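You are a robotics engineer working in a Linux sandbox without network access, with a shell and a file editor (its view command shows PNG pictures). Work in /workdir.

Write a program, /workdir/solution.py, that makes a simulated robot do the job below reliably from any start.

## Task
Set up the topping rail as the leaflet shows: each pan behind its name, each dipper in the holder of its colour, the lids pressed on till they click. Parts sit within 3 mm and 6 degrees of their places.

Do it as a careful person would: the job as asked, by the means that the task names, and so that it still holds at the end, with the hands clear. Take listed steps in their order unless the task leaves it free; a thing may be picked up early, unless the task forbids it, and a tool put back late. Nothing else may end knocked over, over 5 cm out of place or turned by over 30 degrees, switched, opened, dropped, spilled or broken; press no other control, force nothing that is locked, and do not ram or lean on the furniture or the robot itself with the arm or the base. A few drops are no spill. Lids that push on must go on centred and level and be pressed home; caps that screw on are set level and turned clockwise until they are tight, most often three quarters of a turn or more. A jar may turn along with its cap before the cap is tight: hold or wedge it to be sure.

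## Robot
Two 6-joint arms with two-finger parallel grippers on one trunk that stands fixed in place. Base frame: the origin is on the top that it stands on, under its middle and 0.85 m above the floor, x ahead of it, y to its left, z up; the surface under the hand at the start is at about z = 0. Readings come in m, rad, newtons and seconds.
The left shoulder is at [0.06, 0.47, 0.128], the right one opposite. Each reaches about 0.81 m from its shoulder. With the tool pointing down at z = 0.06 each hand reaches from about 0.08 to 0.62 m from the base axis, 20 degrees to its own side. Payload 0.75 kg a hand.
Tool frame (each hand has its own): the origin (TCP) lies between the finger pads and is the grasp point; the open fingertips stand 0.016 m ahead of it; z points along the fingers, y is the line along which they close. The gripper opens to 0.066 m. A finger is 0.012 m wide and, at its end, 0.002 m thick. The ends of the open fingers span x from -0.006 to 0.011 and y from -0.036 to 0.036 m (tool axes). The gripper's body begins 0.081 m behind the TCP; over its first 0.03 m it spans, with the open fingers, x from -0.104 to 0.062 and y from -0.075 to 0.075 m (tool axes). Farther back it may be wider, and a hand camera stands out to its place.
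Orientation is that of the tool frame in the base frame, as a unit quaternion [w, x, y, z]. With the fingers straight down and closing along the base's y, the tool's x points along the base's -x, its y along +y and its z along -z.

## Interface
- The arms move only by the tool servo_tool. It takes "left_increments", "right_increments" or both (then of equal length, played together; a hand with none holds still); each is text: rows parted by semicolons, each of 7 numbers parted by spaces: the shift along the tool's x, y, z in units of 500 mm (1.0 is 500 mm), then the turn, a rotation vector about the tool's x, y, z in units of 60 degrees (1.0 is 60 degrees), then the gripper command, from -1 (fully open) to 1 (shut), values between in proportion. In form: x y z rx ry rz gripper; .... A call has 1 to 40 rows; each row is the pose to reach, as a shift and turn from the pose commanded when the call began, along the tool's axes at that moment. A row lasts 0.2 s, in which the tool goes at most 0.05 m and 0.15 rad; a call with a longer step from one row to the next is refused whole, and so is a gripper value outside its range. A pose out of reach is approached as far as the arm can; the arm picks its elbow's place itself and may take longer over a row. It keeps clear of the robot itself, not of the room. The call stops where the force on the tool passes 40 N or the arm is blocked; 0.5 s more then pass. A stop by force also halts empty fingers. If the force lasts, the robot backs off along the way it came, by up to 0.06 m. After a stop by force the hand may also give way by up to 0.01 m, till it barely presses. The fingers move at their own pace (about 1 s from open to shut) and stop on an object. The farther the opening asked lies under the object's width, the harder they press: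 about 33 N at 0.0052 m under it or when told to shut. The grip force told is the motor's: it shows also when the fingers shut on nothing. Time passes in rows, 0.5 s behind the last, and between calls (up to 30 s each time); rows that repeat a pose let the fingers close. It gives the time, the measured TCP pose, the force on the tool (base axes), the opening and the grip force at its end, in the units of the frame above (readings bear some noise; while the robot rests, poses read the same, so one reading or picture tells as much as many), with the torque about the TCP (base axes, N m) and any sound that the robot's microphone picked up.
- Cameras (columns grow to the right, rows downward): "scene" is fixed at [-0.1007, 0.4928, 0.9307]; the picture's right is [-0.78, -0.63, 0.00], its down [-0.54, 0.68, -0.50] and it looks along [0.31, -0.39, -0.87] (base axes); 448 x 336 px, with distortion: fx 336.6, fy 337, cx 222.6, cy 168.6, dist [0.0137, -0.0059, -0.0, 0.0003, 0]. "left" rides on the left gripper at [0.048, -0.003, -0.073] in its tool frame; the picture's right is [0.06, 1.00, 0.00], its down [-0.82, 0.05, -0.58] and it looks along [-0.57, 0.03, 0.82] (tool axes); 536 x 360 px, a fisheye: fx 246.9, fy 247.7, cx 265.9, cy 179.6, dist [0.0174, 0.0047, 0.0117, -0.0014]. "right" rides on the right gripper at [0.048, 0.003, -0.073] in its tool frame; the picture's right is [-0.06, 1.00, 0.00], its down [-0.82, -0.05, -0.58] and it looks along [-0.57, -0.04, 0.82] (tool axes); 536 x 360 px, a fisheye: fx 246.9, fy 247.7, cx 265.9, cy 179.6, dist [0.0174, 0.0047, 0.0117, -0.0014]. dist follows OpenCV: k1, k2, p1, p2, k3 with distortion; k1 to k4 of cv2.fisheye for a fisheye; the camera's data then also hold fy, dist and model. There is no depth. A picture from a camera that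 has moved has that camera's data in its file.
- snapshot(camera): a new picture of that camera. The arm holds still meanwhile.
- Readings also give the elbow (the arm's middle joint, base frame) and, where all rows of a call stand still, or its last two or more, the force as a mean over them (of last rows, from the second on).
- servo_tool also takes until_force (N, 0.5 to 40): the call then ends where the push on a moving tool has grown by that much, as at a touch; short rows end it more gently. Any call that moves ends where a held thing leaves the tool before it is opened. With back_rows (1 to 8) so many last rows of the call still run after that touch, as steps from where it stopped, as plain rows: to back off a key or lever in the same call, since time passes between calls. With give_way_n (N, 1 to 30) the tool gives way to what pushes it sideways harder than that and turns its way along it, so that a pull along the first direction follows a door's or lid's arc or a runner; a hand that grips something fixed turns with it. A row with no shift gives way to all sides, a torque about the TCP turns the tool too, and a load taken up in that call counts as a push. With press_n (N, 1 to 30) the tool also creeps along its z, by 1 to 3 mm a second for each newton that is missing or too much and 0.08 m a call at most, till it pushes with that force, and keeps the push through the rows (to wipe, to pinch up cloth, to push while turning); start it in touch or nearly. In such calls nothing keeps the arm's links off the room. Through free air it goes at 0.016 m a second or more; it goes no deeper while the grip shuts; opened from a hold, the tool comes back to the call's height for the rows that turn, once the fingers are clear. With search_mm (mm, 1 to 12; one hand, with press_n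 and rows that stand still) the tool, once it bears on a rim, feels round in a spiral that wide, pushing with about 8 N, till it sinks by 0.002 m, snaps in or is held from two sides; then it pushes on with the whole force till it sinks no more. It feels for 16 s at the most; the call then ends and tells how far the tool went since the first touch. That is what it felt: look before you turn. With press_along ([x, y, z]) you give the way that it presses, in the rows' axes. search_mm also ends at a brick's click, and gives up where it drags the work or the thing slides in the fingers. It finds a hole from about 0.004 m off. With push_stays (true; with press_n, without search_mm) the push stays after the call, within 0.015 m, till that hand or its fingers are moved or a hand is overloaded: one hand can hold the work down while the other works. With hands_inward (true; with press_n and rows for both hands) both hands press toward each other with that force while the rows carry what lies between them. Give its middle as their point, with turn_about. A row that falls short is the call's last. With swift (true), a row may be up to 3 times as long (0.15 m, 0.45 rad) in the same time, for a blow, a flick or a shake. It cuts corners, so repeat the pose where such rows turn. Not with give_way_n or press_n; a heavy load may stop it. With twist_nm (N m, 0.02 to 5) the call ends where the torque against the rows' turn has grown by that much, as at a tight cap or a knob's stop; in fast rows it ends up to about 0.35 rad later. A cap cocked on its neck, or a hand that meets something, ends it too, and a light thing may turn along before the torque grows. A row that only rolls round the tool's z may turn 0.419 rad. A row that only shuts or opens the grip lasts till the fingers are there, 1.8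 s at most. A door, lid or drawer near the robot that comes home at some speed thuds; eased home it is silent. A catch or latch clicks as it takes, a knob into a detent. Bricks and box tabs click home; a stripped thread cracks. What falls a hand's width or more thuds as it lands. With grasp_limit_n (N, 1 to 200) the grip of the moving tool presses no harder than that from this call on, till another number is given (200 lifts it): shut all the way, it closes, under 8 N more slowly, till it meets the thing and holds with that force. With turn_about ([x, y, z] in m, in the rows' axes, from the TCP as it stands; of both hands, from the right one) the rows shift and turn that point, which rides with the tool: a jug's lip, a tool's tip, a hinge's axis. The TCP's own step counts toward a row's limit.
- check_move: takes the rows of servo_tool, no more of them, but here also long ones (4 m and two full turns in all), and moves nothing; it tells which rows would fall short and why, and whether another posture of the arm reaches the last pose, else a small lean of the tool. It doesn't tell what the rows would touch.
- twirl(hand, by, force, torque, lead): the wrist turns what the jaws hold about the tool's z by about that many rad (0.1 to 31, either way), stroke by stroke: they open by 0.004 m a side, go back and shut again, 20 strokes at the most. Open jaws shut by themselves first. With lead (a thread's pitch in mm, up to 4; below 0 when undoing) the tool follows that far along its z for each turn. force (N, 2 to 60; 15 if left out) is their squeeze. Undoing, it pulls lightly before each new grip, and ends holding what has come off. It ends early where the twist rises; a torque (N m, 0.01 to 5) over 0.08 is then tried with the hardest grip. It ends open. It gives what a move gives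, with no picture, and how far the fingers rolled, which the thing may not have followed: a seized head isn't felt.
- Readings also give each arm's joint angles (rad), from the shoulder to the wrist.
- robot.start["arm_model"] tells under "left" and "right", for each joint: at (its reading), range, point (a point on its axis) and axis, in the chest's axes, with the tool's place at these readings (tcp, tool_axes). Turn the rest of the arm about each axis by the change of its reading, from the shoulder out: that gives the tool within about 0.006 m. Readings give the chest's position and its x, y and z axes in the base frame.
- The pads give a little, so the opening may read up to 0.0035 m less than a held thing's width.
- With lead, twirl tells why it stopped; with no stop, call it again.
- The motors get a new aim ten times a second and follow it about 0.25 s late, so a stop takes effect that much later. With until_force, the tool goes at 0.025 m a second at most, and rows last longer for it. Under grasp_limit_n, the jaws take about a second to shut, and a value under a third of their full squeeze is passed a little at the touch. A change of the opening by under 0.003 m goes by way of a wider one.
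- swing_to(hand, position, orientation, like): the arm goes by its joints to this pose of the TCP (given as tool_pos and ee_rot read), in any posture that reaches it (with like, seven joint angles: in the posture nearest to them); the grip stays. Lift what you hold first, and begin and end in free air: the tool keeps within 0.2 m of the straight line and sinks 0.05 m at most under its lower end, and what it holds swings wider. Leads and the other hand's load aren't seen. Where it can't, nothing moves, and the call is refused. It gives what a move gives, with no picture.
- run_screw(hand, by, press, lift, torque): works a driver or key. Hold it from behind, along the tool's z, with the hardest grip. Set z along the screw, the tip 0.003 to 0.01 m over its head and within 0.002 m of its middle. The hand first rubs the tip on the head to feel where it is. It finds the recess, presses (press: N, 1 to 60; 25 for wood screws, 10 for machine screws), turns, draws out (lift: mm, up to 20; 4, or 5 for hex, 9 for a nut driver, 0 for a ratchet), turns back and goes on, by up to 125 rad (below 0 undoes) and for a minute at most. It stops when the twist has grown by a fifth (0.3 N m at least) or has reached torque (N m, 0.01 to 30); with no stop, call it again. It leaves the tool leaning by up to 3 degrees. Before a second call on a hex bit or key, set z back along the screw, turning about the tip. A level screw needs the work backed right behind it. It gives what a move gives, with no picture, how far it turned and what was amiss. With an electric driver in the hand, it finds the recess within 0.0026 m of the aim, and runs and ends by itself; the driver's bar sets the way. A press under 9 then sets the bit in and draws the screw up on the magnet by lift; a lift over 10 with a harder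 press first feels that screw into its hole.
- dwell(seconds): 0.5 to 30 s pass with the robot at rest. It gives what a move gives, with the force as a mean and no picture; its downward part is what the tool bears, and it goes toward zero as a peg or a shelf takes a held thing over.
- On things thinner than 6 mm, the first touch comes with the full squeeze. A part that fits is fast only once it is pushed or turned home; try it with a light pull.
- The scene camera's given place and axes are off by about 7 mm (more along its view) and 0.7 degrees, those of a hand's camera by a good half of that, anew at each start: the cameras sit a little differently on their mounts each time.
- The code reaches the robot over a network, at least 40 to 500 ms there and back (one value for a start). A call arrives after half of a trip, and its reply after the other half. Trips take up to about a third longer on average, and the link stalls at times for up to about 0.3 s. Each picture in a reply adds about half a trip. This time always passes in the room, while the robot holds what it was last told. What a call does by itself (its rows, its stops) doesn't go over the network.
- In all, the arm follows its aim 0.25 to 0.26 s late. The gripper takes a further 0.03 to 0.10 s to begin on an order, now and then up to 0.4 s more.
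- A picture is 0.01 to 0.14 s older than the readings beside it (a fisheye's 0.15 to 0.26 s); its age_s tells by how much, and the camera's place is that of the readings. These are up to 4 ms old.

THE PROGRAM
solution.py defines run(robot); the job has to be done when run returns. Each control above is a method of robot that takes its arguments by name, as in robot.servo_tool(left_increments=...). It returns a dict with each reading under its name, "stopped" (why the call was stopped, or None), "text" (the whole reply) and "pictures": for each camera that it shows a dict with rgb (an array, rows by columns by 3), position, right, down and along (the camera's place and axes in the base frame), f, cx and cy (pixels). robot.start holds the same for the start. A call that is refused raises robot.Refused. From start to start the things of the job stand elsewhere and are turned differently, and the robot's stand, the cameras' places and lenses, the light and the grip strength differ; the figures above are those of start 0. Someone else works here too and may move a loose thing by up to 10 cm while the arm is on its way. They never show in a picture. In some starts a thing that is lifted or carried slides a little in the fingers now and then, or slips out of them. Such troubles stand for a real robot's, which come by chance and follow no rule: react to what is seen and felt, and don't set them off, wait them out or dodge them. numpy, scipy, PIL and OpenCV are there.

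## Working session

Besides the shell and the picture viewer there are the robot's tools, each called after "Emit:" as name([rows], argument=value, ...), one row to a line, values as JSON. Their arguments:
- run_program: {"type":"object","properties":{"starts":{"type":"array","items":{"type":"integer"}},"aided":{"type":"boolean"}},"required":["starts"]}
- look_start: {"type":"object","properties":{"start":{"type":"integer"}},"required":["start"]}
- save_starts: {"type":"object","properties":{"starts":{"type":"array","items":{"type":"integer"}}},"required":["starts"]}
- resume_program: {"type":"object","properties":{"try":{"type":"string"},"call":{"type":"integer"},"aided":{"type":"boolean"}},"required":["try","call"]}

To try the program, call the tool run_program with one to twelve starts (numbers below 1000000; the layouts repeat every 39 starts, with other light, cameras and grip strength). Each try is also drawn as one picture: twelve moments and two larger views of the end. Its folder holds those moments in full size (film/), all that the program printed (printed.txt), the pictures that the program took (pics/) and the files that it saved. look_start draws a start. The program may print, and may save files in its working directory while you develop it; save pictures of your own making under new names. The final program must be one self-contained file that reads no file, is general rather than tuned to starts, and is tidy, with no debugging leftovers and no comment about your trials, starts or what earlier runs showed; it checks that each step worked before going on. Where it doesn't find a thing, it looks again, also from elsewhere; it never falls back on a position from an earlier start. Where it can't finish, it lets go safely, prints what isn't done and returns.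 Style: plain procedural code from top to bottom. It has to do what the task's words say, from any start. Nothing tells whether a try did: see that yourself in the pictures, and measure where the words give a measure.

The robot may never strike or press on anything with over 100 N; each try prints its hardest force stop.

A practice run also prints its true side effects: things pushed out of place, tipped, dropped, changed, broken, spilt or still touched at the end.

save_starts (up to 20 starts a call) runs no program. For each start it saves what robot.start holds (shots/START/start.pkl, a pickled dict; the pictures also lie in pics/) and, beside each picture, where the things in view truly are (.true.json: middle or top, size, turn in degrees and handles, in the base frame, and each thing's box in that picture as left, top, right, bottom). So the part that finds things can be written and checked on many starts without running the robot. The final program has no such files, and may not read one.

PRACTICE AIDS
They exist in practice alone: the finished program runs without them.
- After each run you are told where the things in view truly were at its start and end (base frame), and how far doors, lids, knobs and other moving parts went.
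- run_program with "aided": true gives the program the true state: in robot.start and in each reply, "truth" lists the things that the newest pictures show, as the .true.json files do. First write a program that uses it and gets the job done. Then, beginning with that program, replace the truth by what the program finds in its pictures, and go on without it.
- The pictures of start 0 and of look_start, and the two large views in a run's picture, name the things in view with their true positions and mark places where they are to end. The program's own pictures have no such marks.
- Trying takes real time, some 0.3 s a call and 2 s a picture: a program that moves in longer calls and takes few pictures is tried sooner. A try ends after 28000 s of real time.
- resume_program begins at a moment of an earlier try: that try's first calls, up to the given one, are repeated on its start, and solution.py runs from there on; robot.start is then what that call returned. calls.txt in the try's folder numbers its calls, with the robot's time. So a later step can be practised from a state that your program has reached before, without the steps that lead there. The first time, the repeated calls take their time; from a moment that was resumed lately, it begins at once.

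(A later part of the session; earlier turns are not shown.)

```bash
cd /workdir && cat src/a_base.py src/b_arm.py src/c_shapes.py
```

```text
from itertools import islice, product

import cv2
import numpy as np
from scipy.optimize import linear_sum_assignment
from scipy.spatial.transform import Rotation

HANDS = ("left", "right")
SIDE = {"left": 1.0, "right": -1.0}
UP = np.array([0.0, 0.0, 1.0])


# ---------------------------------------------------------------- poses (4 x 4 matrices)

def pose(place=(0.0, 0.0, 0.0), turn=None):
    T = np.eye(4)
    T[:3, 3] = place
    if turn is not None:
        T[:3, :3] = turn
    return T


def spin(axis, angle):
    """Rotation matrix about axis 0, 1 or 2."""
    c, s = np.cos(angle), np.sin(angle)
    i, j = (axis + 1) % 3, (axis + 2) % 3
    R = np.eye(3)
    R[i, i], R[i, j], R[j, i], R[j, j] = c, -s, s, c
    return R


def flat(x, y, z, yaw=0.0):
    return pose((x, y, z), spin(2, yaw))


def inverse(T):
    return pose(-T[:3, :3].T @ T[:3, 3], T[:3, :3].T)


def carry(T, points):
    return np.asarray(points) @ T[:3, :3].T + T[:3, 3]


def nudged(T, step):
    """T shifted by step[:3] and turned about its own origin by step[3:], in the outer axes."""
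    return pose(T[:3, 3] + step[:3], Rotation.from_rotvec(step[3:]).as_matrix() @ T[:3, :3])


def gap(A, B):
    """The step that takes B to A."""
    return np.r_[A[:3, 3] - B[:3, 3], Rotation.from_matrix(A[:3, :3] @ B[:3, :3].T).as_rotvec()]


def raised(T, height):
    return pose(T[:3, 3] + height * UP, T[:3, :3])


def yaw_of(T):
    return np.arctan2(T[1, 0] - T[0, 1], T[0, 0] + T[1, 1])


def tilt_of(T):
    return np.arccos(np.clip(T[2, 2], -1, 1))


def unit(v):
    return v / (np.linalg.norm(v, axis=-1, keepdims=True) + 1e-12)


def pointing(yaw, lean=0.0, bank=0.0):
    """Tool axes: fingers down, the camera facing along yaw, the fingers leaning that way by lean."""
    return spin(2, yaw) @ np.diag([-1.0, 1.0, -1.0]) @ spin(1, -lean) @ spin(0, bank)
# ---------------------------------------------------------------- the arms
# An arm's errors are 17 numbers: six joint offsets, the camera's step on its mount (six),
# and the shift (three) and tilt (two) of the arm's foot.

SHOULDER = {hand: np.array([0.06, 0.47 * SIDE[hand], 0.128]) for hand in HANDS}
UPPER_ARM, FOREARM, WRIST_TO_TCP = np.array([0.05955, 0.0, 0.3]), 0.3, 0.1998
JOINT_LOW = np.array([-3.054, -1.815, 0.035, -3.054, -1.832, -3.054])
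JOINT_HIGH = np.array([3.054, 1.221, 3.106, 3.054, 2.199, 3.054])
ERROR_SIZES = np.array([15, 6, 5, 50, 40, 40, 4, 3.5, 5, 5, 5, 3, 6, 3, 1, 4, 7]) * 1e-3
MOUNT = {hand: pose((0.0479, -0.003 * SIDE[hand], -0.073),
                    spin(2, -0.0605 * SIDE[hand]) @ spin(1, -0.6126) @ spin(2, np.pi / 2)) for hand in HANDS}


def elbow_and_tool(hand, joints):
    turn = -SIDE[hand]
    upper = spin(2, turn * joints[0]) @ spin(1, joints[1])
    fore = upper @ spin(1, joints[2])
    axes = fore @ spin(2, turn * joints[3]) @ spin(1, joints[4]) @ spin(2, turn * joints[5])
    elbow = SHOULDER[hand] + upper @ UPPER_ARM
    return elbow, pose(elbow + FOREARM * fore[:, 2] + WRIST_TO_TCP * axes[:, 2], axes)


def tool_at(hand, joints):
    return elbow_and_tool(hand, joints)[1]


def joints_at(hand, T):
    """Elbow-up joint angles for a tool pose; the arm is straight where the pose is out of reach."""
    turn, upper = -SIDE[hand], np.linalg.norm(UPPER_ARM)
    wrist = T[:3, 3] - WRIST_TO_TCP * T[:3, 2] - SHOULDER[hand]
    bend = np.arccos(np.clip((wrist @ wrist - upper ** 2 - FOREARM ** 2) / (2 * upper * FOREARM), -1, 1))
    crank, waist = np.arctan2(UPPER_ARM[0], UPPER_ARM[2]), np.arctan2(wrist[1], wrist[0])
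    shoulder = (np.arctan2(np.hypot(*wrist[:2]), wrist[2]) - crank
                - np.arctan2(FOREARM * np.sin(bend), upper + FOREARM * np.cos(bend)))
    M = (spin(2, waist) @ spin(1, shoulder + bend + crank)).T @ T[:3, :3]
    return np.array([turn * waist, shoulder, bend + crank, turn * np.arctan2(M[1, 2], M[0, 2]),
                     np.arccos(np.clip(M[2, 2], -1, 1)), turn * np.arctan2(M[2, 1], -M[2, 0])])


def footing(hand, errors):
    return nudged(pose(SHOULDER[hand]), np.r_[errors[12:], 0]) @ pose(-SHOULDER[hand])


def true_tool(hand, joints, errors):
    return footing(hand, errors) @ tool_at(hand, joints + errors[:6])


def true_mount(hand, errors):
    return nudged(MOUNT[hand], errors[6:12])


def true_camera(hand, joints, errors):
    return true_tool(hand, joints, errors) @ true_mount(hand, errors)


def motor_joints(hand, T, errors):
    """What the motors have to read for the tool to be truly at T."""
    return joints_at(hand, inverse(footing(hand, errors)) @ T) - errors[:6]


# A finger's cross sections: z, least x, greatest x, inner y and outer y (from the tip's inner face).
FINGER = np.array([[0.016, -0.0035, 0.0085, 0.0, 0.002], [0.0, -0.009, 0.012, 0.001, 0.008],
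                   [-0.02, -0.016, 0.016, 0.002, 0.018], [-0.03, -0.02, 0.02, 0.003, 0.022],
                   [-0.05, -0.028, 0.029, 0.005, 0.026], [-0.075, -0.028, 0.029, 0.005, 0.026]])
FINGERTIP, WIDEST = 0.016, 0.066


def finger_points(opening, side, levels=14):
    z = np.linspace(FINGERTIP, FINGER[-1, 0], levels)
    x0, x1, y0, y1 = (np.interp(-z, -FINGER[:, 0], FINGER[:, k]) for k in (1, 2, 3, 4))
    return np.vstack([np.c_[x, side * (opening / 2 + y), z] for x in (x0, (x0 + x1) / 2, x1) for y in (y0, y1)])




# ---------------------------------------------------------------- shapes
# A shape's edges are rows of: point, direction, the normals of the two faces that meet there
# (zero on see-through things), the edge's rounding, and 1 where it shows only as an outline.

def edge_rows(points, along, first=(0, 0, 0), second=(0, 0, 0), rounding=0.0, outline_only=0):
    n = len(points)
    vectors = [np.broadcast_to(np.asarray(v, float), (n, 3)) for v in (points, along, first, second)]
    return np.c_[np.hstack(vectors), np.full(n, rounding), np.full(n, outline_only)]


def line(a, b, step=0.004, **faces):
    a, b = np.array(a, float), np.array(b, float)
    n = max(2, int(round(np.linalg.norm(b - a) / step)))
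    return edge_rows(a + (b - a) * (np.arange(n)[:, None] + 0.5) / n, unit(b - a), **faces)


def circle(x, y, z, radius, cap=0, wall=0, outline_only=0, n=24):
    """cap and wall give the signs of the flat face's and the round face's normals."""
    angle = (np.arange(n) + 0.5) * 2 * np.pi / n
    out = np.c_[np.cos(angle), np.sin(angle), np.zeros(n)]
    return edge_rows([x, y, z] + radius * out, np.cross(UP, out), cap * UP, wall * out, 0.0, outline_only)


def rounded_frame(a, b, radius, z, step=0.004):
    rows = []
    for k in range(4):
        R = spin(2, k * np.pi / 2)
        u, v = (a, b) if k % 2 == 0 else (b, a)
        rows.append(line(R @ [u, radius - v, z], R @ [u, v - radius, z], step))
        rows.append(circle(*(R @ [u - radius, v - radius, z]), radius, n=12)[3 * k:3 * k + 3])
    return np.vstack(rows)


def box_edges(low, high, rounding=0.0, step=0.004, outline_only=0):
    ends, rows = (np.array(low) + rounding, np.array(high) - rounding), []
    for k in range(3):
        i, j = (k + 1) % 3, (k + 2) % 3
        for u in (0, 1):
            for v in (0, 1):
                a, b = ends[0].copy(), ends[1].copy()
                a[i] = b[i] = ends[u][i]
                a[j] = b[j] = ends[v][j]
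                rows.append(line(a, b, step, first=np.eye(3)[i] * (2 * u - 1), second=np.eye(3)[j] * (2 * v - 1),
                                 rounding=rounding, outline_only=outline_only))
    return np.vstack(rows)


def patch(half_x, half_y, z, x=0.0, y=0.0, count=(4, 5)):
    u, v = np.meshgrid(np.linspace(-half_x, half_x, count[0]), np.linspace(-half_y, half_y, count[1]))
    return np.c_[x + u.ravel(), y + v.ravel(), np.full(u.size, z)]


def box(half_x, half_y, bottom, top, x=0.0, y=0.0):
    return np.array([x - half_x, y - half_y, bottom]), np.array([x + half_x, y + half_y, top])


def shell(low, high, step=0.016):
    axes = [np.linspace(a, b, max(2, int(np.ceil((b - a) / step)) + 1)) for a, b in zip(low, high)]
    grid = np.stack(np.meshgrid(*axes), -1).reshape(-1, 3)
    return grid[((grid == low) | (grid == high)).any(1)]


# The rail's frame: x runs along it from the black holder to the red one, y from the holders to the well.
RIM, FLOOR, LEDGE, WELL_Y, HOLDER_Y, POCKET_X, POCKET_FLOOR = 0.085, 0.006, 0.022, 0.0273, -0.0602, 0.045, 0.071
SLOT_X = {"black": -0.09, "yellow": 0.0, "red": 0.09}
PACK_X, PAN_SEAT, LID_SEAT = 0.0626, 0.0355, 0.0465
FLANGE, PLATE, GRIP_Y = 0.0525, 0.008, 0.0174


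def rail_shape():
    end, inner_end, wall, inner_wall, front = 0.1404, 0.1287, 0.0606, 0.0485, -0.0882
    rows = [line([-end, front, z], [end, front, z], 0.009) for z in (0, LEDGE)]
    rows.append(line([-end, WELL_Y + wall, 0], [end, WELL_Y + wall, 0], 0.012))
    for s in (-1, 1):
        outside, inside, lip = WELL_Y + s * wall, WELL_Y + s * inner_wall, WELL_Y + s * 0.0574
        rows += [line([-end, outside, RIM], [end, outside, RIM], 0.005),
                 line([-inner_end, inside, FLOOR], [inner_end, inside, FLOOR], 0.012),
                 line([s * end, WELL_Y - wall, RIM], [s * end, WELL_Y + wall, RIM], 0.005),
                 line([s * inner_end, WELL_Y - inner_wall, RIM], [s * inner_end, WELL_Y + inner_wall, RIM], 0.005),
                 line([s * inner_end, WELL_Y - inner_wall, FLOOR], [s * inner_end, WELL_Y + inner_wall, FLOOR], 0.01),
                 line([s * end, front, LEDGE], [s * end, WELL_Y - wall, LEDGE], 0.007),
                 line([s * end, front, 0], [s * end, WELL_Y + wall, 0], 0.012),
                 line([s * end, WELL_Y - wall, LEDGE], [s * end, WELL_Y - wall, RIM], 0.008),
                 line([s * end, WELL_Y + wall, 0], [s * end, WELL_Y + wall, RIM], 0.01)]
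        stops = [-inner_end, -POCKET_X - 0.0075, -POCKET_X + 0.0075, POCKET_X - 0.0075, POCKET_X + 0.0075, inner_end]
        for k in range(5):
            y = lip if k % 2 else inside
            rows.append(line([stops[k], y, RIM], [stops[k + 1], y, RIM], 0.005))
        rows += [line([x, inside, RIM], [x, lip, RIM], 0.003) for x in stops[1:5]]
    for x in SLOT_X.values():
        rows += [circle(x, HOLDER_Y, z, radius, cap, side, 1)
                 for z, cap in ((0.034, 1), (LEDGE, -1)) for radius, side in ((0.024, 1), (0.021, -1))]
    walls = [box(end, (wall - inner_wall) / 2, 0, RIM, y=WELL_Y + s * (wall + inner_wall) / 2) for s in (-1, 1)]
    walls += [box((end - inner_end) / 2, wall, 0, RIM, s * (end + inner_end) / 2, WELL_Y) for s in (-1, 1)]
    walls += [box(end, 0.0275, 0, LEDGE, y=-0.0607), box(end, wall, 0, FLOOR, y=WELL_Y)]
    edges = np.vstack(rows)
    marks = [("edge", edges[edges[:, 2] == z][::3], weight) for z, weight in ((RIM, 1.0), (LEDGE, 0.5))]
    marks += [(colour, circle(SLOT_X[colour], HOLDER_Y, 0.027, 0.0225, n=12), 0.2) for colour in ("red", "yellow")]
    return {"edges": edges, "opaque": walls, "solid": walls + [box(0.115, 0.024, 0, 0.034, y=HOLDER_Y)], "marks": marks}


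def leaflet_shape():
    """An easel: the origin is the middle of the sheet's lower edge, and it leans back along y."""
    corners = np.array([[-0.21, 0.135, 0.265], [-0.21, 0, 0], [0.21, 0, 0], [0.21, 0.135, 0.265]])
    steps = [box(0.212, 0.1 - y / 2, 0, 0.02 + 1.97 * y, y=0.1 + y / 2) for y in np.arange(0, 0.13, 0.016)]
    sheet = np.vstack([patch(0.2, 0, z, y=z / 1.97, count=(12, 1)) for z in (0.012, 0.055)])
    beside = np.vstack([patch(0.2, 0, 0.012, y=-0.02, count=(8, 1)), patch(0.228, 0.01, 0.012, count=(2, 4))])
    return {"edges": np.vstack([line(a, b, 0.008) for a, b in zip(corners, corners[1:])]), "opaque": steps[1:],
            "solid": steps, "marks": [("edge", line(corners[1], corners[2], 0.012), 0.6), ("paper", sheet, 0.6),
                                      ("paper", beside, -0.5)]}


def pack_shape():
    body, cap = box(0.0545, 0.0268, 0, 0.022), box(0.003, 0.006, 0.005, 0.017, 0.057)
    return {"edges": box_edges(*body, 0.004, outline_only=1), "opaque": [box(0.052, 0.024, 0.002, 0.02)],
            "solid": [body, cap],
            "marks": [("edge", rounded_frame(0.054, 0.026, 0.004, 0.019, 0.008), 0.3),
                      ("blue", patch(0.049, 0.022, 0.019, count=(7, 4)), 0.8),
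                      ("blue", rounded_frame(0.066, 0.039, 0.01, 0.019, 0.02), -0.5)]}


def bar_shape():
    body = box(0.007, 0.057, 0, 0.014)
    sides = [np.vstack([line([x, -0.057, z], [x, 0.057, z], 0.008) for x in (-0.007, 0.007)]) for z in (0, 0.012)]
    ends = np.vstack([line([-0.006, y, 0.012], [0.006, y, 0.012]) for y in (-0.057, 0.057)])
    beyond = np.vstack([line([x, s * 0.065, 0.012], [x, s * 0.085, 0.012], 0.007)
                        for x in (-0.007, 0.007) for s in (-1, 1)])
    middle = patch(0.002, 0.05, 0.012, count=(2, 6))
    return {"edges": box_edges(*body, 0.0002, 0.003), "opaque": [body], "solid": [body],
            "marks": [("edge", sides[0], 0.4), ("edge", sides[1], 0.8), ("edge", ends, 0.3), ("edge", beyond, -0.5),
                      ("green", middle, -0.5), ("blue", middle, -0.5)]}


def pan_shape(colour):
    flange, food = (0.0443, 0.0543, 0.014, FLANGE), (0.0314, 0.0414, 0.0065, 0.03)
    return {"edges": np.vstack([rounded_frame(*flange), rounded_frame(*food)]),
            "opaque": [box(0.029, 0.039, 0.003, 0.026)], "solid": [box(0.0443, 0.0543, 0, 0.053)],
            "marks": [("edge", rounded_frame(*flange, 0.01), 0.4), ("edge", rounded_frame(*food, 0.01), 0.3),
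                      (colour, patch(0.026, 0.036, 0.03, count=(5, 6)), 0.8),
                      (colour, rounded_frame(0.046, 0.056, 0.01, 0.03, 0.02), -0.6)]}


def lid_shape():
    plate, plug, handle = (0.0441, 0.0541, 0.014), (0.0339, 0.0439, 0.008), box(0.0064, 0.0193, PLATE, 0.0273)
    rows = [rounded_frame(*plate, PLATE), rounded_frame(*plug, 0.0058), box_edges(*handle, 0.0003, 0.003)]
    return {"edges": np.vstack(rows), "opaque": [handle], "solid": [box(0.0441, 0.0541, 0, PLATE + 0.001), handle],
            "marks": [("edge", rounded_frame(*plate, PLATE, 0.01), 0.6), ("edge", rounded_frame(*plug, PLATE, 0.01), 0.3),
                      ("edge", rounded_frame(0.0065, 0.0195, 0.001, 0.027, 0.006), 0.3),
                      ("white", patch(0.003, 0.016, 0.027, count=(2, 6)), 0.3),
                      ("white", rounded_frame(0.022, 0.034, 0.005, 0.027, 0.015), -0.2)]}


def dipper_shape(colour):
    grip = box(0.0076, 0.005, 0.0712, 0.1153, y=GRIP_Y)
    rows = [circle(0, 0, 0.0297, 0.0183, 1, 1), circle(0, 0, 0.0005, 0.0188, -1, 1, 1), box_edges(*grip, 0.0022, 0.003, 1)]
    rows += [line([x, GRIP_Y, 0.035], [x, GRIP_Y, 0.068]) for x in (-0.0064, 0.0064)]
    heights = (0.085, 0.105)
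    on_grip = np.vstack([patch(0.003, 0.001, z, y=GRIP_Y, count=(3, 2)) for z in heights])
    around = np.vstack([circle(0, GRIP_Y, z, 0.025, n=8) for z in heights])
    return {"edges": np.vstack(rows), "opaque": [box(0.006, 0.004, 0.073, 0.113, y=GRIP_Y), box(0.013, 0.013, 0, 0.027)],
            "solid": [box(0.019, 0.019, 0, 0.03), box(0.0076, 0.005, 0.03, 0.1153, y=GRIP_Y)],
            "marks": [("edge", circle(0, 0, 0.03, 0.0183), 0.8), (colour, on_grip, 0.7), (colour, around, -0.4)]}


SHAPES = {("rail", None): rail_shape(), ("leaflet", None): leaflet_shape(), ("pack", None): pack_shape(),
          ("bar", None): bar_shape(), ("lid", None): lid_shape(),
          **{("pan", colour): pan_shape(colour) for colour in SLOT_X},
          **{("dipper", colour): dipper_shape(colour) for colour in SLOT_X}}
for entry in SHAPES.values():
    entry["hull"] = np.vstack([shell(low, high, 0.02) for low, high in entry["solid"]])
    entry["core"] = np.vstack([shell(0.8 * low + 0.2 * high, 0.2 * low + 0.8 * high, 0.02) for low, high in entry["solid"]])
```

```bash
cd /workdir && cat src/d_see.py src/e_find.py
```

```text
# ---------------------------------------------------------------- pictures

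def to_pixels(view, camera, points):
    X = (points - camera[:3, 3]) @ camera[:3, :3]
    r = np.hypot(X[..., 0], X[..., 1]) + 1e-12
    angle = np.arctan2(r, X[..., 2])
    scale = angle * np.polyval(view["bend"], np.minimum(angle, 1.3) ** 2) / r
    return view["middle"] + view["focal"] * X[..., :2] * scale[..., None]


def look_up(image, pixels):
    shape = pixels.shape[:-1]
    found = cv2.remap(image, pixels.reshape(shape[0], -1, 2).astype(np.float32), None, cv2.INTER_LINEAR)
    return found.reshape(shape + image.shape[2:])


def soft_step(values, low, high):
    return np.clip((values - low) / (high - low), 0, 1)


def colour_maps(rgb):
    """How well each pixel fits each colour, from 0 to 1."""
    r, g, b = cv2.split(cv2.GaussianBlur(rgb.astype(np.float32), (0, 0), 1.0))
    light = (r + g + b) / 3
    total = 3 * light + 15
    red = soft_step((r - g - np.abs(g - b)) / total, 0.02, 0.09)
    plain = 1 - soft_step(np.ptp([r, g, b], axis=0) / total, 0.07, 0.12)
    return {"red": red, "yellow": soft_step((g - b - 2 * np.maximum(g - r, 0)) / total, 0.07, 0.15) * (1 - red),
            "blue": soft_step((b - r) / total, 0.12, 0.22), "green": soft_step((g - np.maximum(r, b)) / total, 0.03, 0.08),
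            "black": soft_step(-light, -52, -32) * (1 - red), "white": soft_step(light, 110, 160) * plain,
            "paper": soft_step(light, 95, 130) * soft_step((r - b) / total, -0.02, 0.0)}


def make_view(picture, hand, opening, errors):
    """A hand camera's picture with its lens, the motors' angles, its slopes and the part clear of the fingers."""
    left, _, right = np.linalg.svd(np.c_[picture["right"], picture["down"], picture["along"]])
    rgb = np.asarray(picture["rgb"])
    view = {"hand": hand, "joints": joints_at(hand, pose(picture["position"], left @ right) @ inverse(MOUNT[hand])),
            "bend": np.r_[picture["dist"][::-1], 1], "middle": np.array([picture["cx"], picture["cy"]]),
            "focal": np.array([picture["f"], picture["fy"]]), "rgb": rgb}
    rows, columns = np.indices(rgb.shape[:2])
    hidden = (np.hypot(columns - picture["cx"], rows - picture["cy"]) > 1.1 * picture["f"]).astype(np.uint8)
    for side in (-1, 1):
        outline = to_pixels(view, true_mount(hand, errors), finger_points(opening, side))
        cv2.fillConvexPoly(hidden, cv2.convexHull(np.round(outline).astype(np.int32)), 1)
    view["clear"] = 1 - cv2.dilate(hidden, np.ones((7, 7), np.uint8)).astype(np.float32)
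    view["soft"] = cv2.GaussianBlur(16 * np.sqrt(rgb.astype(np.float32) + 8), (0, 0), 0.7)
    view["slopes"] = [cv2.Sobel(view["soft"], cv2.CV_32F, 1 - k, k, scale=0.125) for k in (0, 1)]
    view["grain"] = 0.5 * np.median(np.sqrt((view["slopes"][0] ** 2).mean(2))[view["clear"] > 0])
    view["camera"] = true_camera(hand, view["joints"], errors)
    return view


def shadowed(eye, points, solids):
    """Which points lie behind one of the boxes (pose, low corner, high corner), seen from eye."""
    hit = np.zeros(len(points), bool)
    for T, low, high in solids:
        start = (eye - T[:3, 3]) @ T[:3, :3]
        way = (points - eye) @ T[:3, :3] + 1e-12
        a, b = (np.array(low) + 4e-4 - start) / way, (np.array(high) - 4e-4 - start) / way
        enter, leave = np.minimum(a, b).max(1), np.maximum(a, b).min(1)
        hit |= (enter < leave) & (enter < 1) & (leave > 0)
    return hit


def solids_of(shape, T):
    return [(T, low, high) for low, high in shape["opaque"]]


def visible_edges(view, shape, T, others):
    """The edge points that a view shows: places, pixels, pixel normals, and pixels moved per step of T."""
    rows, camera, eye = shape["edges"], view["camera"], view["camera"][:3, 3]
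    points = carry(T, rows[:, :3])
    along, first, second = (rows[:, k:k + 3] @ T[:3, :3].T for k in (3, 6, 9))
    sight = unit(eye - points)
    front1, front2 = (first * sight).sum(1) >= 0, (second * sight).sum(1) >= 0
    outline = front1 != front2
    side = unit(np.cross(along, sight))
    side *= np.sign((side * (first + second)).sum(1))[:, None]
    points = points + rows[:, 12:13] * np.where(outline[:, None], side, unit(first + second))
    keep = (outline | front1 & (rows[:, 13] == 0)) & (np.abs((along * sight).sum(1)) < 0.96)
    pixels = to_pixels(view, camera, points)
    keep &= look_up(view["clear"], pixels[:, None])[:, 0] > 0.99
    keep &= ~shadowed(eye, points, solids_of(shape, T) + others)
    points, pixels, along = points[keep], pixels[keep], along[keep]
    motion = (to_pixels(view, camera, points[:, None] + 1e-5 * np.eye(3)) - pixels[:, None]) / 1e-5
    tangent = unit(np.einsum("ni,nij->nj", along, motion))
    normal = np.c_[tangent[:, 1], -tangent[:, 0]]
    gain = np.einsum("nij,nj->ni", motion, normal)
    return points, pixels, normal, np.c_[gain, np.cross(points - T[:3, 3], gain)]


def edge_peaks(view, pixels, normal, reach):
    """Offsets (pixels along the normal) and strengths of the strongest edges near each point."""
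    steps, count = np.arange(-reach, reach + 1), np.arange(len(pixels))[:, None]
    tangent = np.c_[-normal[:, 1], normal[:, 0]]
    grid = (pixels[:, None, None] + steps[None, :, None, None] * normal[:, None, None]
            + np.arange(-2, 3)[None, None, :, None] * tangent[:, None, None])
    slope = sum(look_up(view["slopes"][k], grid).mean(2) * normal[:, k, None, None] for k in (0, 1))
    slope = np.sqrt((slope ** 2).mean(2)) * (look_up(view["clear"], grid[:, :, 2]) > 0.5)
    inner = slope[:, 1:-1]
    peaks = np.where((inner > slope[:, :-2]) & (inner >= slope[:, 2:]), inner, 0)
    best = np.argsort(-peaks, 1)[:, :5]
    before, at, after = slope[count, best], slope[count, best + 1], slope[count, best + 2]
    shift = np.clip(0.5 * (before - after) / np.minimum(before - 2 * at + after, -1e-6), -0.5, 0.5)
    return steps[best + 1] + shift, np.maximum(peaks[count, best] - view["grain"], 0)


def matched(offsets, strengths, expected, spread):
    """The offset that each point is drawn to, and its weight (0 to 1)."""
    share = strengths / (strengths + 2) * np.exp(-0.5 * ((offsets - expected[:, None]) / spread) ** 2)
    total = share.sum(1) + 1e-9
    return (share * offsets).sum(1) / total, np.minimum(1, 1.3 * total / (total + 0.3))


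def spread_of(across, up, tilt, yaw):
    """Covariance of a pose's step, from its deviations in m and degrees."""
    return np.diag(np.r_[across, across, up, np.radians([tilt, tilt, yaw])] ** 2)


def likely_poses(views, shape, T, spread, others):
    """A few poses, drawn at random about T, at which many of the shape's edges meet edges of the pictures."""
    draws = np.random.default_rng(0).standard_normal((2000, 6)) * np.linspace(0, 1.5, 2000)[:, None] ** 0.5
    steps, merit = draws @ np.linalg.cholesky(spread).T, 0.0
    turns, count = Rotation.from_rotvec(steps[:, 3:]).as_matrix(), 0
    for view in views:
        points, _, normal, _ = visible_edges(view, shape, T, others)
        if len(points) < 8:
            continue
        pick = slice(None, None, 1 + len(points) * len(views) // 200)
        moved = (points[pick] - T[:3, 3]) @ turns.transpose(0, 2, 1) + T[:3, 3] + steps[:, None, :3]
        pixels = to_pixels(view, view["camera"], moved)
        slope = sum(look_up(cv2.GaussianBlur(view["slopes"][k], (0, 0), 2.0), pixels) * normal[pick, k, None]
                    for k in (0, 1))
        slope = np.sqrt((slope ** 2).mean(2))
        merit = merit + (slope / (slope + 1.5) * look_up(view["clear"], pixels)).sum(1)
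        count += pixels.shape[1]
    best = np.argsort(-merit / max(count, 1) + 0.002 * (draws ** 2).sum(1))[:4]
    return [nudged(T, steps[k]) for k in best]


def snap_to_edges(views, shape, T, prior, spread, others, widths):
    """Draws T onto the pictures' edges. Gives the pose, its information matrix and the share of matched points."""
    stiffness, information, share = np.linalg.inv(spread), np.zeros((6, 6)), 0.0
    for width in widths:
        found = []
        for view in views:
            _, pixels, normal, gain = visible_edges(view, shape, T, others)
            if len(pixels) >= 8:
                found.append((gain,) + edge_peaks(view, pixels, normal, int(2.5 * width + 2)))
        if not found:
            return T, np.zeros((6, 6)), 0.0
        gain, offsets, strengths = (np.vstack(column) for column in zip(*found))
        step, pull, trust = np.zeros(6), stiffness @ gap(prior, T), 0.3 / width ** 2
        for _ in range(5):
            offset, weight = matched(offsets, strengths, gain @ step, width)
            information = trust * gain.T @ (gain * weight[:, None])
            step = np.linalg.solve(information + stiffness, trust * gain.T @ (weight * offset) + pull)
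        T, share = nudged(T, step), weight.sum() / (len(weight) + 5)
    return T, information, share


def fit(views, shape, T, spread, others=()):
    """The pose near T (within spread) at which the shape best fits the views, as snap_to_edges gives it."""
    others, tries = list(others), []
    for start in [T] + likely_poses(views, shape, T, spread, others):
        found, _, share = snap_to_edges(views, shape, start, T, spread, others, (3.0, 2.0, 1.3))
        step = gap(found, T)
        tries.append((share - 0.003 * step @ np.linalg.solve(spread, step), found))
    return snap_to_edges(views, shape, max(tries, key=lambda t: t[0])[1], T, spread, others, (1.3, 1.0, 1.0))


# ---------------------------------------------------------------- finding things from above
# Pictures are laid onto level planes over the counter; a shape's marks are then slid over these maps.

CELL, DIRECTIONS, MARGIN = 0.002, 12, 125
MAP_X, MAP_Y = np.arange(-0.06, 0.72, CELL), np.arange(-0.76, 0.66, CELL)


def edge_layers(image, grain):
    """Edge strength (0 to 1) of a map for each direction of the edge."""
    dx, dy = (cv2.Sobel(image, cv2.CV_32F, k, 1 - k, scale=0.125) for k in (0, 1))
    xx, xy, yy = (cv2.blur((a * b).mean(2), (3, 3)) for a, b in ((dx, dx), (dx, dy), (dy, dy)))
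    angle = (np.arange(DIRECTIONS, dtype=np.float32) * np.pi / DIRECTIONS)[:, None, None]
    across = np.sqrt(np.abs(xx * np.sin(angle) ** 2 - xy * np.sin(2 * angle) + yy * np.cos(angle) ** 2))
    strength = np.maximum(across - 1.5 * np.roll(across, DIRECTIONS // 2, 0) - 0.5 * grain, 0)
    return strength / (strength + 1.0)


def map_of(views, name, z, others):
    """The mean of the views' edges or of one colour, laid onto the plane at height z."""
    total = np.zeros((DIRECTIONS if name == "edge" else 1, len(MAP_X), len(MAP_Y)), np.float32)
    weights = np.full(total.shape[1:], 0.03, np.float32)
    for view in views:
        eye = view["camera"][:3, 3]
        window = tuple(slice(*np.searchsorted(axis, [at - 0.3, at + 0.3])) for axis, at in zip((MAP_X, MAP_Y), eye))
        points = np.stack(np.broadcast_arrays(MAP_X[window[0], None], MAP_Y[window[1]], z), -1)
        pixels, few = to_pixels(view, view["camera"], points), points[::4, ::4]
        open_to_view = ~shadowed(eye, few.reshape(-1, 3), others).reshape(few.shape[:2])
        weight = look_up(view["clear"], pixels) * cv2.resize(open_to_view.astype(np.float32), points.shape[1::-1])
        weight = cv2.erode(weight, np.ones((3, 3))) * ((eye[2] - z) / np.linalg.norm(points - eye, axis=2)) ** 6
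        if name == "edge":
            layers = edge_layers(look_up(view["soft"], pixels), view["grain"])
        else:
            layers = look_up(colour_maps(view["rgb"])[name], pixels)
        total[(slice(None),) + window] += layers * weight
        weights[window] += weight
    layers = [cv2.GaussianBlur(layer / weights, (0, 0), 0.7) for layer in total]
    return np.pad(layers, ((0, 0), (MARGIN, MARGIN), (MARGIN, MARGIN)))


def candidates(views, marks, others, maps, count, yaws=range(0, 360, 4), level=0.003):
    """The best places for a set of marks, as (merit, pose), best first. maps keeps the maps made so far."""
    best = np.full((len(MAP_X), len(MAP_Y)), -1, np.float32)
    best_yaw = np.zeros_like(best)
    for yaw in np.radians(yaws):
        merit, turn = np.zeros_like(best), spin(2, yaw)
        for name, rows, weight in marks:
            part = np.zeros_like(best)
            for row in rows:
                key = (name, round(row[2] + level, 3))
                if key not in maps:
                    maps[key] = map_of(views, *key, others)
                i, j = MARGIN + np.round((turn @ row[:3])[:2] / CELL).astype(int)
                layer = round((yaw + np.arctan2(row[4], row[3])) / np.pi * DIRECTIONS) % DIRECTIONS if name == "edge" else 0
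                part += maps[key][layer, i:i + len(MAP_X), j:j + len(MAP_Y)]
            merit += part * np.float32(weight / len(rows))
        best_yaw[merit > best] = yaw
        best = np.maximum(best, merit)
    found = []
    for _ in range(count):
        i, j = np.unravel_index(best.argmax(), best.shape)
        found.append((best[i, j], flat(MAP_X[i], MAP_Y[j], level, best_yaw[i, j])))
        best[np.hypot(MAP_X[:, None] - MAP_X[i], MAP_Y - MAP_Y[j]) < 0.03] = -1
    return found
```

```bash
cd /workdir && cat src/f_move.py
```

```text
# ---------------------------------------------------------------- room for the hand

HAND_BODY = np.vstack([shell(*part) for part in (box(0.016, 0.075, -0.1, -0.074), box(0.028, 0.03, -0.15, -0.095, -0.01),
                                                 box(0.033, 0.022, -0.135, -0.09, -0.072),
                                                 box(0.02, 0.011, -0.097, -0.069, 0.041))])
PARKED = {hand: pose((0.27, 0.47 * SIDE[hand], 0.27), pointing(0)) for hand in HANDS}
MAST = (pose(), *box(0.15, 0.048, 0, 1.0, -0.102))
COUNTER = (pose(), *box(2, 2, -1, 0))
FEET = [(flat(*SHOULDER[hand][:2], 0, yaw), *part) for hand in HANDS for yaw in (0, np.pi / 4)
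        for part in (box(0.1, 0.04, 0, 0.02), box(0.04, 0.1, 0, 0.02), box(0.07, 0.03, 0, 0.15), box(0.03, 0.07, 0, 0.15))]


def stacked(solids):
    """Boxes as arrays of axes, middles and half sizes."""
    return (np.array([T[:3, :3] for T, _, _ in solids]), np.array([carry(T, (a + b) / 2) for T, a, b in solids]),
            np.array([(b - a) / 2 for _, a, b in solids]))


def distances(points, boxes):
    """Each point's distance from the nearest box (below zero inside); far boxes count as 0.07 m away."""
    axes, middles, halves = boxes
    low, high = points.min(0), points.max(0)
    reach = (np.abs(axes) @ halves[..., None])[..., 0] + (high - low) / 2 + 0.07
    near = (np.abs(middles - (low + high) / 2) < reach).all(1)
    beyond = np.abs((points - middles[near, None]) @ axes[near]) - halves[near, None]
    return (np.linalg.norm(np.maximum(beyond, 0), axis=2) + np.minimum(beyond.max(2), 0)).min(0, initial=0.07)


def obstacles(job, hand, but=None):
    """Everything but one thing that this hand must keep off, with the other arm parked."""
    solids = [MAST, COUNTER, (pose(), *box(0.22, 0.085, 0.13, 0.7, 0.16, -0.47 * SIDE[hand]))] + FEET
    solids += [(thing["pose"], *part) for thing in job["things"] if thing is not but for part in thing["shape"]["solid"]]
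    return stacked(solids)


def finger_room(T, opening, boxes):
    return distances(carry(T, np.vstack([finger_points(opening, side) for side in (-1, 1)])), boxes).min()


def arm_room(job, hand, T, boxes):
    """Clearance of the hand's body, the wrist and the forearm."""
    elbow = elbow_and_tool(hand, motor_joints(hand, T, job["errors"][hand]))[0]
    wrist = carry(T, [0, 0, -WRIST_TO_TCP])
    links = np.vstack([carry(T, [0, 0, -0.17]), np.linspace(wrist, elbow, 9)[:7]])
    return min(distances(carry(T, HAND_BODY), boxes).min(), distances(links, boxes).min() - 0.033)


def strain(job, hand, T, spare=0.0):
    """How awkward a pose is for the arm: 0 when easy, infinite when the joints haven't so much to spare."""
    joints = motor_joints(hand, T, job["errors"][hand])
    slack = min(np.minimum(joints - JOINT_LOW, JOINT_HIGH - joints).min() - 0.03, (joints[2] - 0.4) / 2, joints[4] - 0.2)
    return np.inf if slack < spare else 4 * max(0.0, 1 - joints[2]) ** 2 + max(0.0, 0.7 - joints[4])


# ---------------------------------------------------------------- ways

def polar(job, hand, T):
    """A pose as bearing and distance from the shoulder, height, roll (the wrist's way round) and lean."""
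    x, y = T[:2, 3] - SHOULDER[hand][:2]
    M, bearing = T[:3, :3] @ pointing(0), np.arctan2(y, x)
    wrist = SIDE[hand] * motor_joints(hand, T, job["errors"][hand])[5]
    roll = wrist + (yaw_of(M) - bearing - wrist + np.pi) % (2 * np.pi) - np.pi
    return np.r_[bearing, np.hypot(x, y), T[2, 3], roll, Rotation.from_matrix(spin(2, -yaw_of(M)) @ M).as_rotvec()[:2]]


def from_polar(hand, p):
    place = np.r_[SHOULDER[hand][:2] + p[1] * np.array([np.cos(p[0]), np.sin(p[0])]), p[2]]
    return pose(place, spin(2, p[0] + p[3]) @ Rotation.from_rotvec([p[4], p[5], 0]).as_matrix() @ pointing(0))


def way_through(hand, stops, stride=0.03):
    way = []
    for a, b in zip(stops, stops[1:]):
        d = b - a
        rows = max(np.linalg.norm([d[0] * max(a[1], b[1]), d[1], d[2]]) / stride,
                   np.linalg.norm([d[0] + d[3], d[4], d[5]]) / 0.125, abs(d[3]) / 0.15)
        way += [from_polar(hand, p) for p in np.linspace(a, b, int(np.ceil(rows)) + 1)[1:]]
    return way or [from_polar(hand, stops[-1])]


def detours(ends, hang):
    """Stops to try between two polar poses: straight up and over, then none, then others drawn at random."""
    for height, radius in product((0.108, 0.135, 0.16, 0.19), (1.0, 0.5, 0.44)):
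        yield [np.r_[p[0], min(p[1], radius), max(p[2], height + hang), p[3:]] for p in ends]
    yield []
    random = np.random.default_rng(0)
    for _ in range(300):
        height, radius, stops = random.uniform(0.1, 0.2) + hang, random.uniform(0.35, 0.7), []
        for p in ends:
            aside = p + random.normal(0, 1, 6) * [0.03, 0.015, 0, 0.05, 0.05, 0.05]
            aside[2] += random.uniform(0, 0.8) * max(0.0, height - p[2])
            stops.append([aside, np.r_[aside[0], min(aside[1], radius), max(p[2], height), aside[3:]]])
        yield stops[0] + stops[1][::-1]


def find_way(job, hand, start, goal, boxes, opening, load=None):
    """Poses from start to goal that keep clear, with the load's points (tool frame) too; None if there are none."""
    def room(T):
        gaps = [arm_room(job, hand, T, boxes), finger_room(T, opening, boxes)]
        return min(gaps if load is None else gaps + [distances(carry(T, load), boxes).min()])

    def safety(T):
        wanted = min(0.018, *(there + 0.2 * np.linalg.norm(T[:3, 3] - end[:3, 3]) for end, there in rooms))
        return (room(T) - touching) / (wanted - touching) if strain(job, hand, T) < np.inf else 0.0

    rooms = [(T, room(T)) for T in (start, goal)]
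    touching = min(0.0, *(there - 0.002 for _, there in rooms))
    ends = [polar(job, hand, T) for T in (start, goal)]
    hang = FINGERTIP + 0.025 if load is None else max(FINGERTIP, start[2, 3] - carry(start, load)[:, 2].min())
    best, best_way = 0.3, None
    for stops in detours(ends, hang):
        way, least = way_through(hand, ends[:1] + stops + ends[1:]), 0.9
        for T in way:
            least = min(least, safety(T))
            if least <= best:
                break
        if least > best:
            best, best_way = least, way
        if best == 0.9:
            break
    note("way", hand, len(stops), best) if best < 0.9 else None #dbg
    return best_way


# ---------------------------------------------------------------- moving
# The joints sag and stick. So each is aimed beyond its goal: by its sag, by its friction in the direction in which
# it last went (its heading), and by a trim that is learnt anew at each place of work.

LOADS = {"pack": 0.7, "bar": 0.4, "pan": 1.0, "lid": 0.2, "dipper": 0.25}
HOP, LEAST_HOP = 0.024, np.array([6, 22, 20, 9, 15, 8]) * 1e-3
EASING = (1, 1, 0.7, 0.45, 0.26, 0.12, 0.035, 0, 0)


class Trouble(Exception):
    """A step that didn't work."""


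def call(job, control, **arguments):
    reply = getattr(job["robot"], control)(**arguments)
    job["reading"].update(reply)
    job["heard"] += str(reply.get("heard", ""))
    note("heard", job["robot"].count, reply["heard"]) if "heard" in reply else None #dbg
    return reply


def read_pose(job, hand):
    w, x, y, z = job["reading"][hand + "_ee_rot"]
    return pose(job["reading"][hand + "_tool_pos"], Rotation.from_quat([x, y, z, w]).as_matrix())


def read_joints(job, hand):
    return joints_at(hand, nudged(read_pose(job, hand), job["offset"][hand]))


def read_opening(job, hand):
    return job["reading"][hand + "_grip_width"]


def tool_now(job, hand):
    return true_tool(hand, read_joints(job, hand), job["errors"][hand])


def start_afresh(job, hand):
    """Takes the arm's readings as what it was last told."""
    job["aim"][hand], job["goal"][hand] = read_pose(job, hand), tool_now(job, hand)
    job["joints"][hand], job["heading"][hand] = read_joints(job, hand), np.zeros(6)


def play(job, hand, aims):
    """Sends the motors through these poses."""
    rows, last = [], job["aim"][hand]
    for aim in aims:
        step = gap(aim, last)
        count = int(max(np.linalg.norm(step[:3]) / 0.048, np.linalg.norm(step[3:]) / 0.145)) + 1
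        rows += [nudged(last, step * (k + 1) / count) for k in range(count)]
        last = aim
    grip = np.clip(1 - 2 * job["opening"][hand] / WIDEST, -1, 1)
    for first in range(0, len(rows), 20):
        steps = [gap(inverse(job["aim"][hand]) @ T, pose()) for T in rows[first:first + 20]]
        text = ";".join(" ".join(f"{v:.5f}" for v in (*s[:3] / 0.5, *np.degrees(s[3:]) / 60, grip)) for s in steps)
        stopped = call(job, "servo_tool", **{hand + "_increments": text})["stopped"]
        job["aim"][hand] = rows[first:first + 20][-1]
        if stopped:
            note("STOP", job["robot"].count, hand, job["reading"]["text"][:600]) #dbg
            start_afresh(job, hand)
            raise Trouble(f"the {hand} arm was stopped ({stopped})")


def lead(job, hand, joints):
    load = LOADS[job["held"][hand]["kind"]] if job["held"][hand] else 0.0
    reach = np.linalg.norm((carry(tool_at(hand, joints), [0, 0, -0.12]) - SHOULDER[hand])[:2])
    sag = np.array([0, 0.01 - (0.035 + 0.018 * load) * reach, -0.002 - 0.008 * load, 0, 0, 0])
    friction = np.array([0.003, 0.004 + 0.014 * reach + 0.003 * load, 0.006 + 0.002 * load, 0.003, 0.004, 0.004])
    return sag + job["heading"][hand] * friction + job["trim"][hand]


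def drive(job, hand, rows, goal):
    """Takes the joints through these rows of angles, which end with the tool at goal."""
    aims = []
    for joints in rows:
        job["heading"][hand] = np.clip(job["heading"][hand] + (joints - job["joints"][hand]) / 0.0015, -1, 1)
        job["joints"][hand] = joints
        aims.append(tool_at(hand, joints + lead(job, hand, joints)))
    job["goal"][hand] = goal
    play(job, hand, aims)


def follow(job, hand, way):
    drive(job, hand, [motor_joints(hand, T, job["errors"][hand]) for T in way], way[-1])


def size_of(step):
    return max(np.linalg.norm(step[:3]), 0.12 * np.linalg.norm(step[3:]))


def eased(start, goal):
    """Poses on the straight line to goal, ever closer together."""
    step = gap(start, goal)
    count = int(np.sqrt(size_of(step) / 0.00045)) + 1
    return [nudged(goal, step * (k / count) ** 2) for k in range(count - 1, 0, -1)] + [goal, goal]


def slide(job, hand, goal):
    follow(job, hand, eased(job["goal"][hand], goal))


def miss_of(T, goal):
    """How far a pose is from goal, with less regard to its height."""
    step = gap(goal, T)
    return max(np.linalg.norm(step[:2]), 0.25 * abs(step[2]), 0.07 * np.linalg.norm(step[3:]))


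def settle(job, hand, goal, within, tries=4):
    """Comes down onto goal, each time from the same side and with a better trim, until the tool is there."""
    joints, above = (motor_joints(hand, T, job["errors"][hand]) for T in (goal, raised(goal, HOP)))
    hop = job["side"][hand] * np.maximum(job["side"][hand] * (above - joints), LEAST_HOP)
    for attempt in range(tries):
        step = gap(job["goal"][hand], raised(goal, HOP))
        count = int(size_of(step) / 0.017)
        way = [nudged(raised(goal, HOP), step * k / (count + 1)) for k in range(count, 0, -1)]
        rows = [motor_joints(hand, T, job["errors"][hand]) for T in way]
        drive(job, hand, rows + [joints + share * hop for share in EASING], goal)
        note("  settle", job["robot"].count, gap(goal, tool_now(job, hand)) * 1e3, (joints - read_joints(job, hand)) * 1e3) #dbg
        correction = np.clip(joints - read_joints(job, hand), -0.015, 0.015)
        if miss_of(tool_now(job, hand), goal) < within:
            return
        job["trim"][hand] = np.clip(job["trim"][hand] + (0.6 if attempt else 0.9) * correction, -0.03, 0.03)
    if miss_of(tool_now(job, hand), goal) > 0.004:
        raise Trouble(f"the {hand} hand doesn't get to its goal")


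def set_opening(job, hand, opening):
    job["opening"][hand] = opening
    play(job, hand, [job["aim"][hand]] * 2)


def go(job, hand, goal):
    """Takes a hand to a pose round whatever is in the way, after parking the other one."""
    other = HANDS[hand == "left"]
    if goal is not PARKED[hand] and job["goal"][other] is not PARKED[other]:
        go(job, other, PARKED[other])
    held = job["held"][hand]
    load = carry(held["in_hand"], held["shape"]["hull"]) if held else None
    way = find_way(job, hand, job["goal"][hand], goal, obstacles(job, hand, held), read_opening(job, hand), load)
    if way is None:
        raise Trouble(f"no free way for the {hand} hand")
    joints, above = (motor_joints(hand, T, job["errors"][hand]) for T in (goal, raised(goal, 0.001)))
    job["side"][hand], job["trim"][hand] = np.where(above < joints, -1, 1), np.zeros(6)
    last = gap(([job["goal"][hand]] + way)[-2], goal)
    follow(job, hand, way[:-1] + [nudged(goal, share * last) for share in (0.4, 0.12)] + [goal, goal])
    note("  went", job["robot"].count, gap(goal, tool_now(job, hand)) * 1e3) if held else None #dbg


def rise(job, hand, height):
    """Lifts the hand straight up by height, or as far as it easily gets."""
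    lifts = [raised(job["goal"][hand], share * height) for share in (1, 0.8, 0.6, 0.4, 0.2)]
    slide(job, hand, next((T for T in lifts if strain(job, hand, T, 0.02) < np.inf), job["goal"][hand]))


def look(job, hand):
    picture = call(job, "snapshot", camera=hand)["pictures"][hand]
    view = make_view(picture, hand, read_opening(job, hand), job["errors"][hand])
    offset = gap(tool_at(hand, view["joints"]), read_pose(job, hand))
    job["offset"][hand] = 0.7 * job["offset"][hand] + 0.3 * offset
    view["call"] = job["robot"].count #dbg
    return view
```

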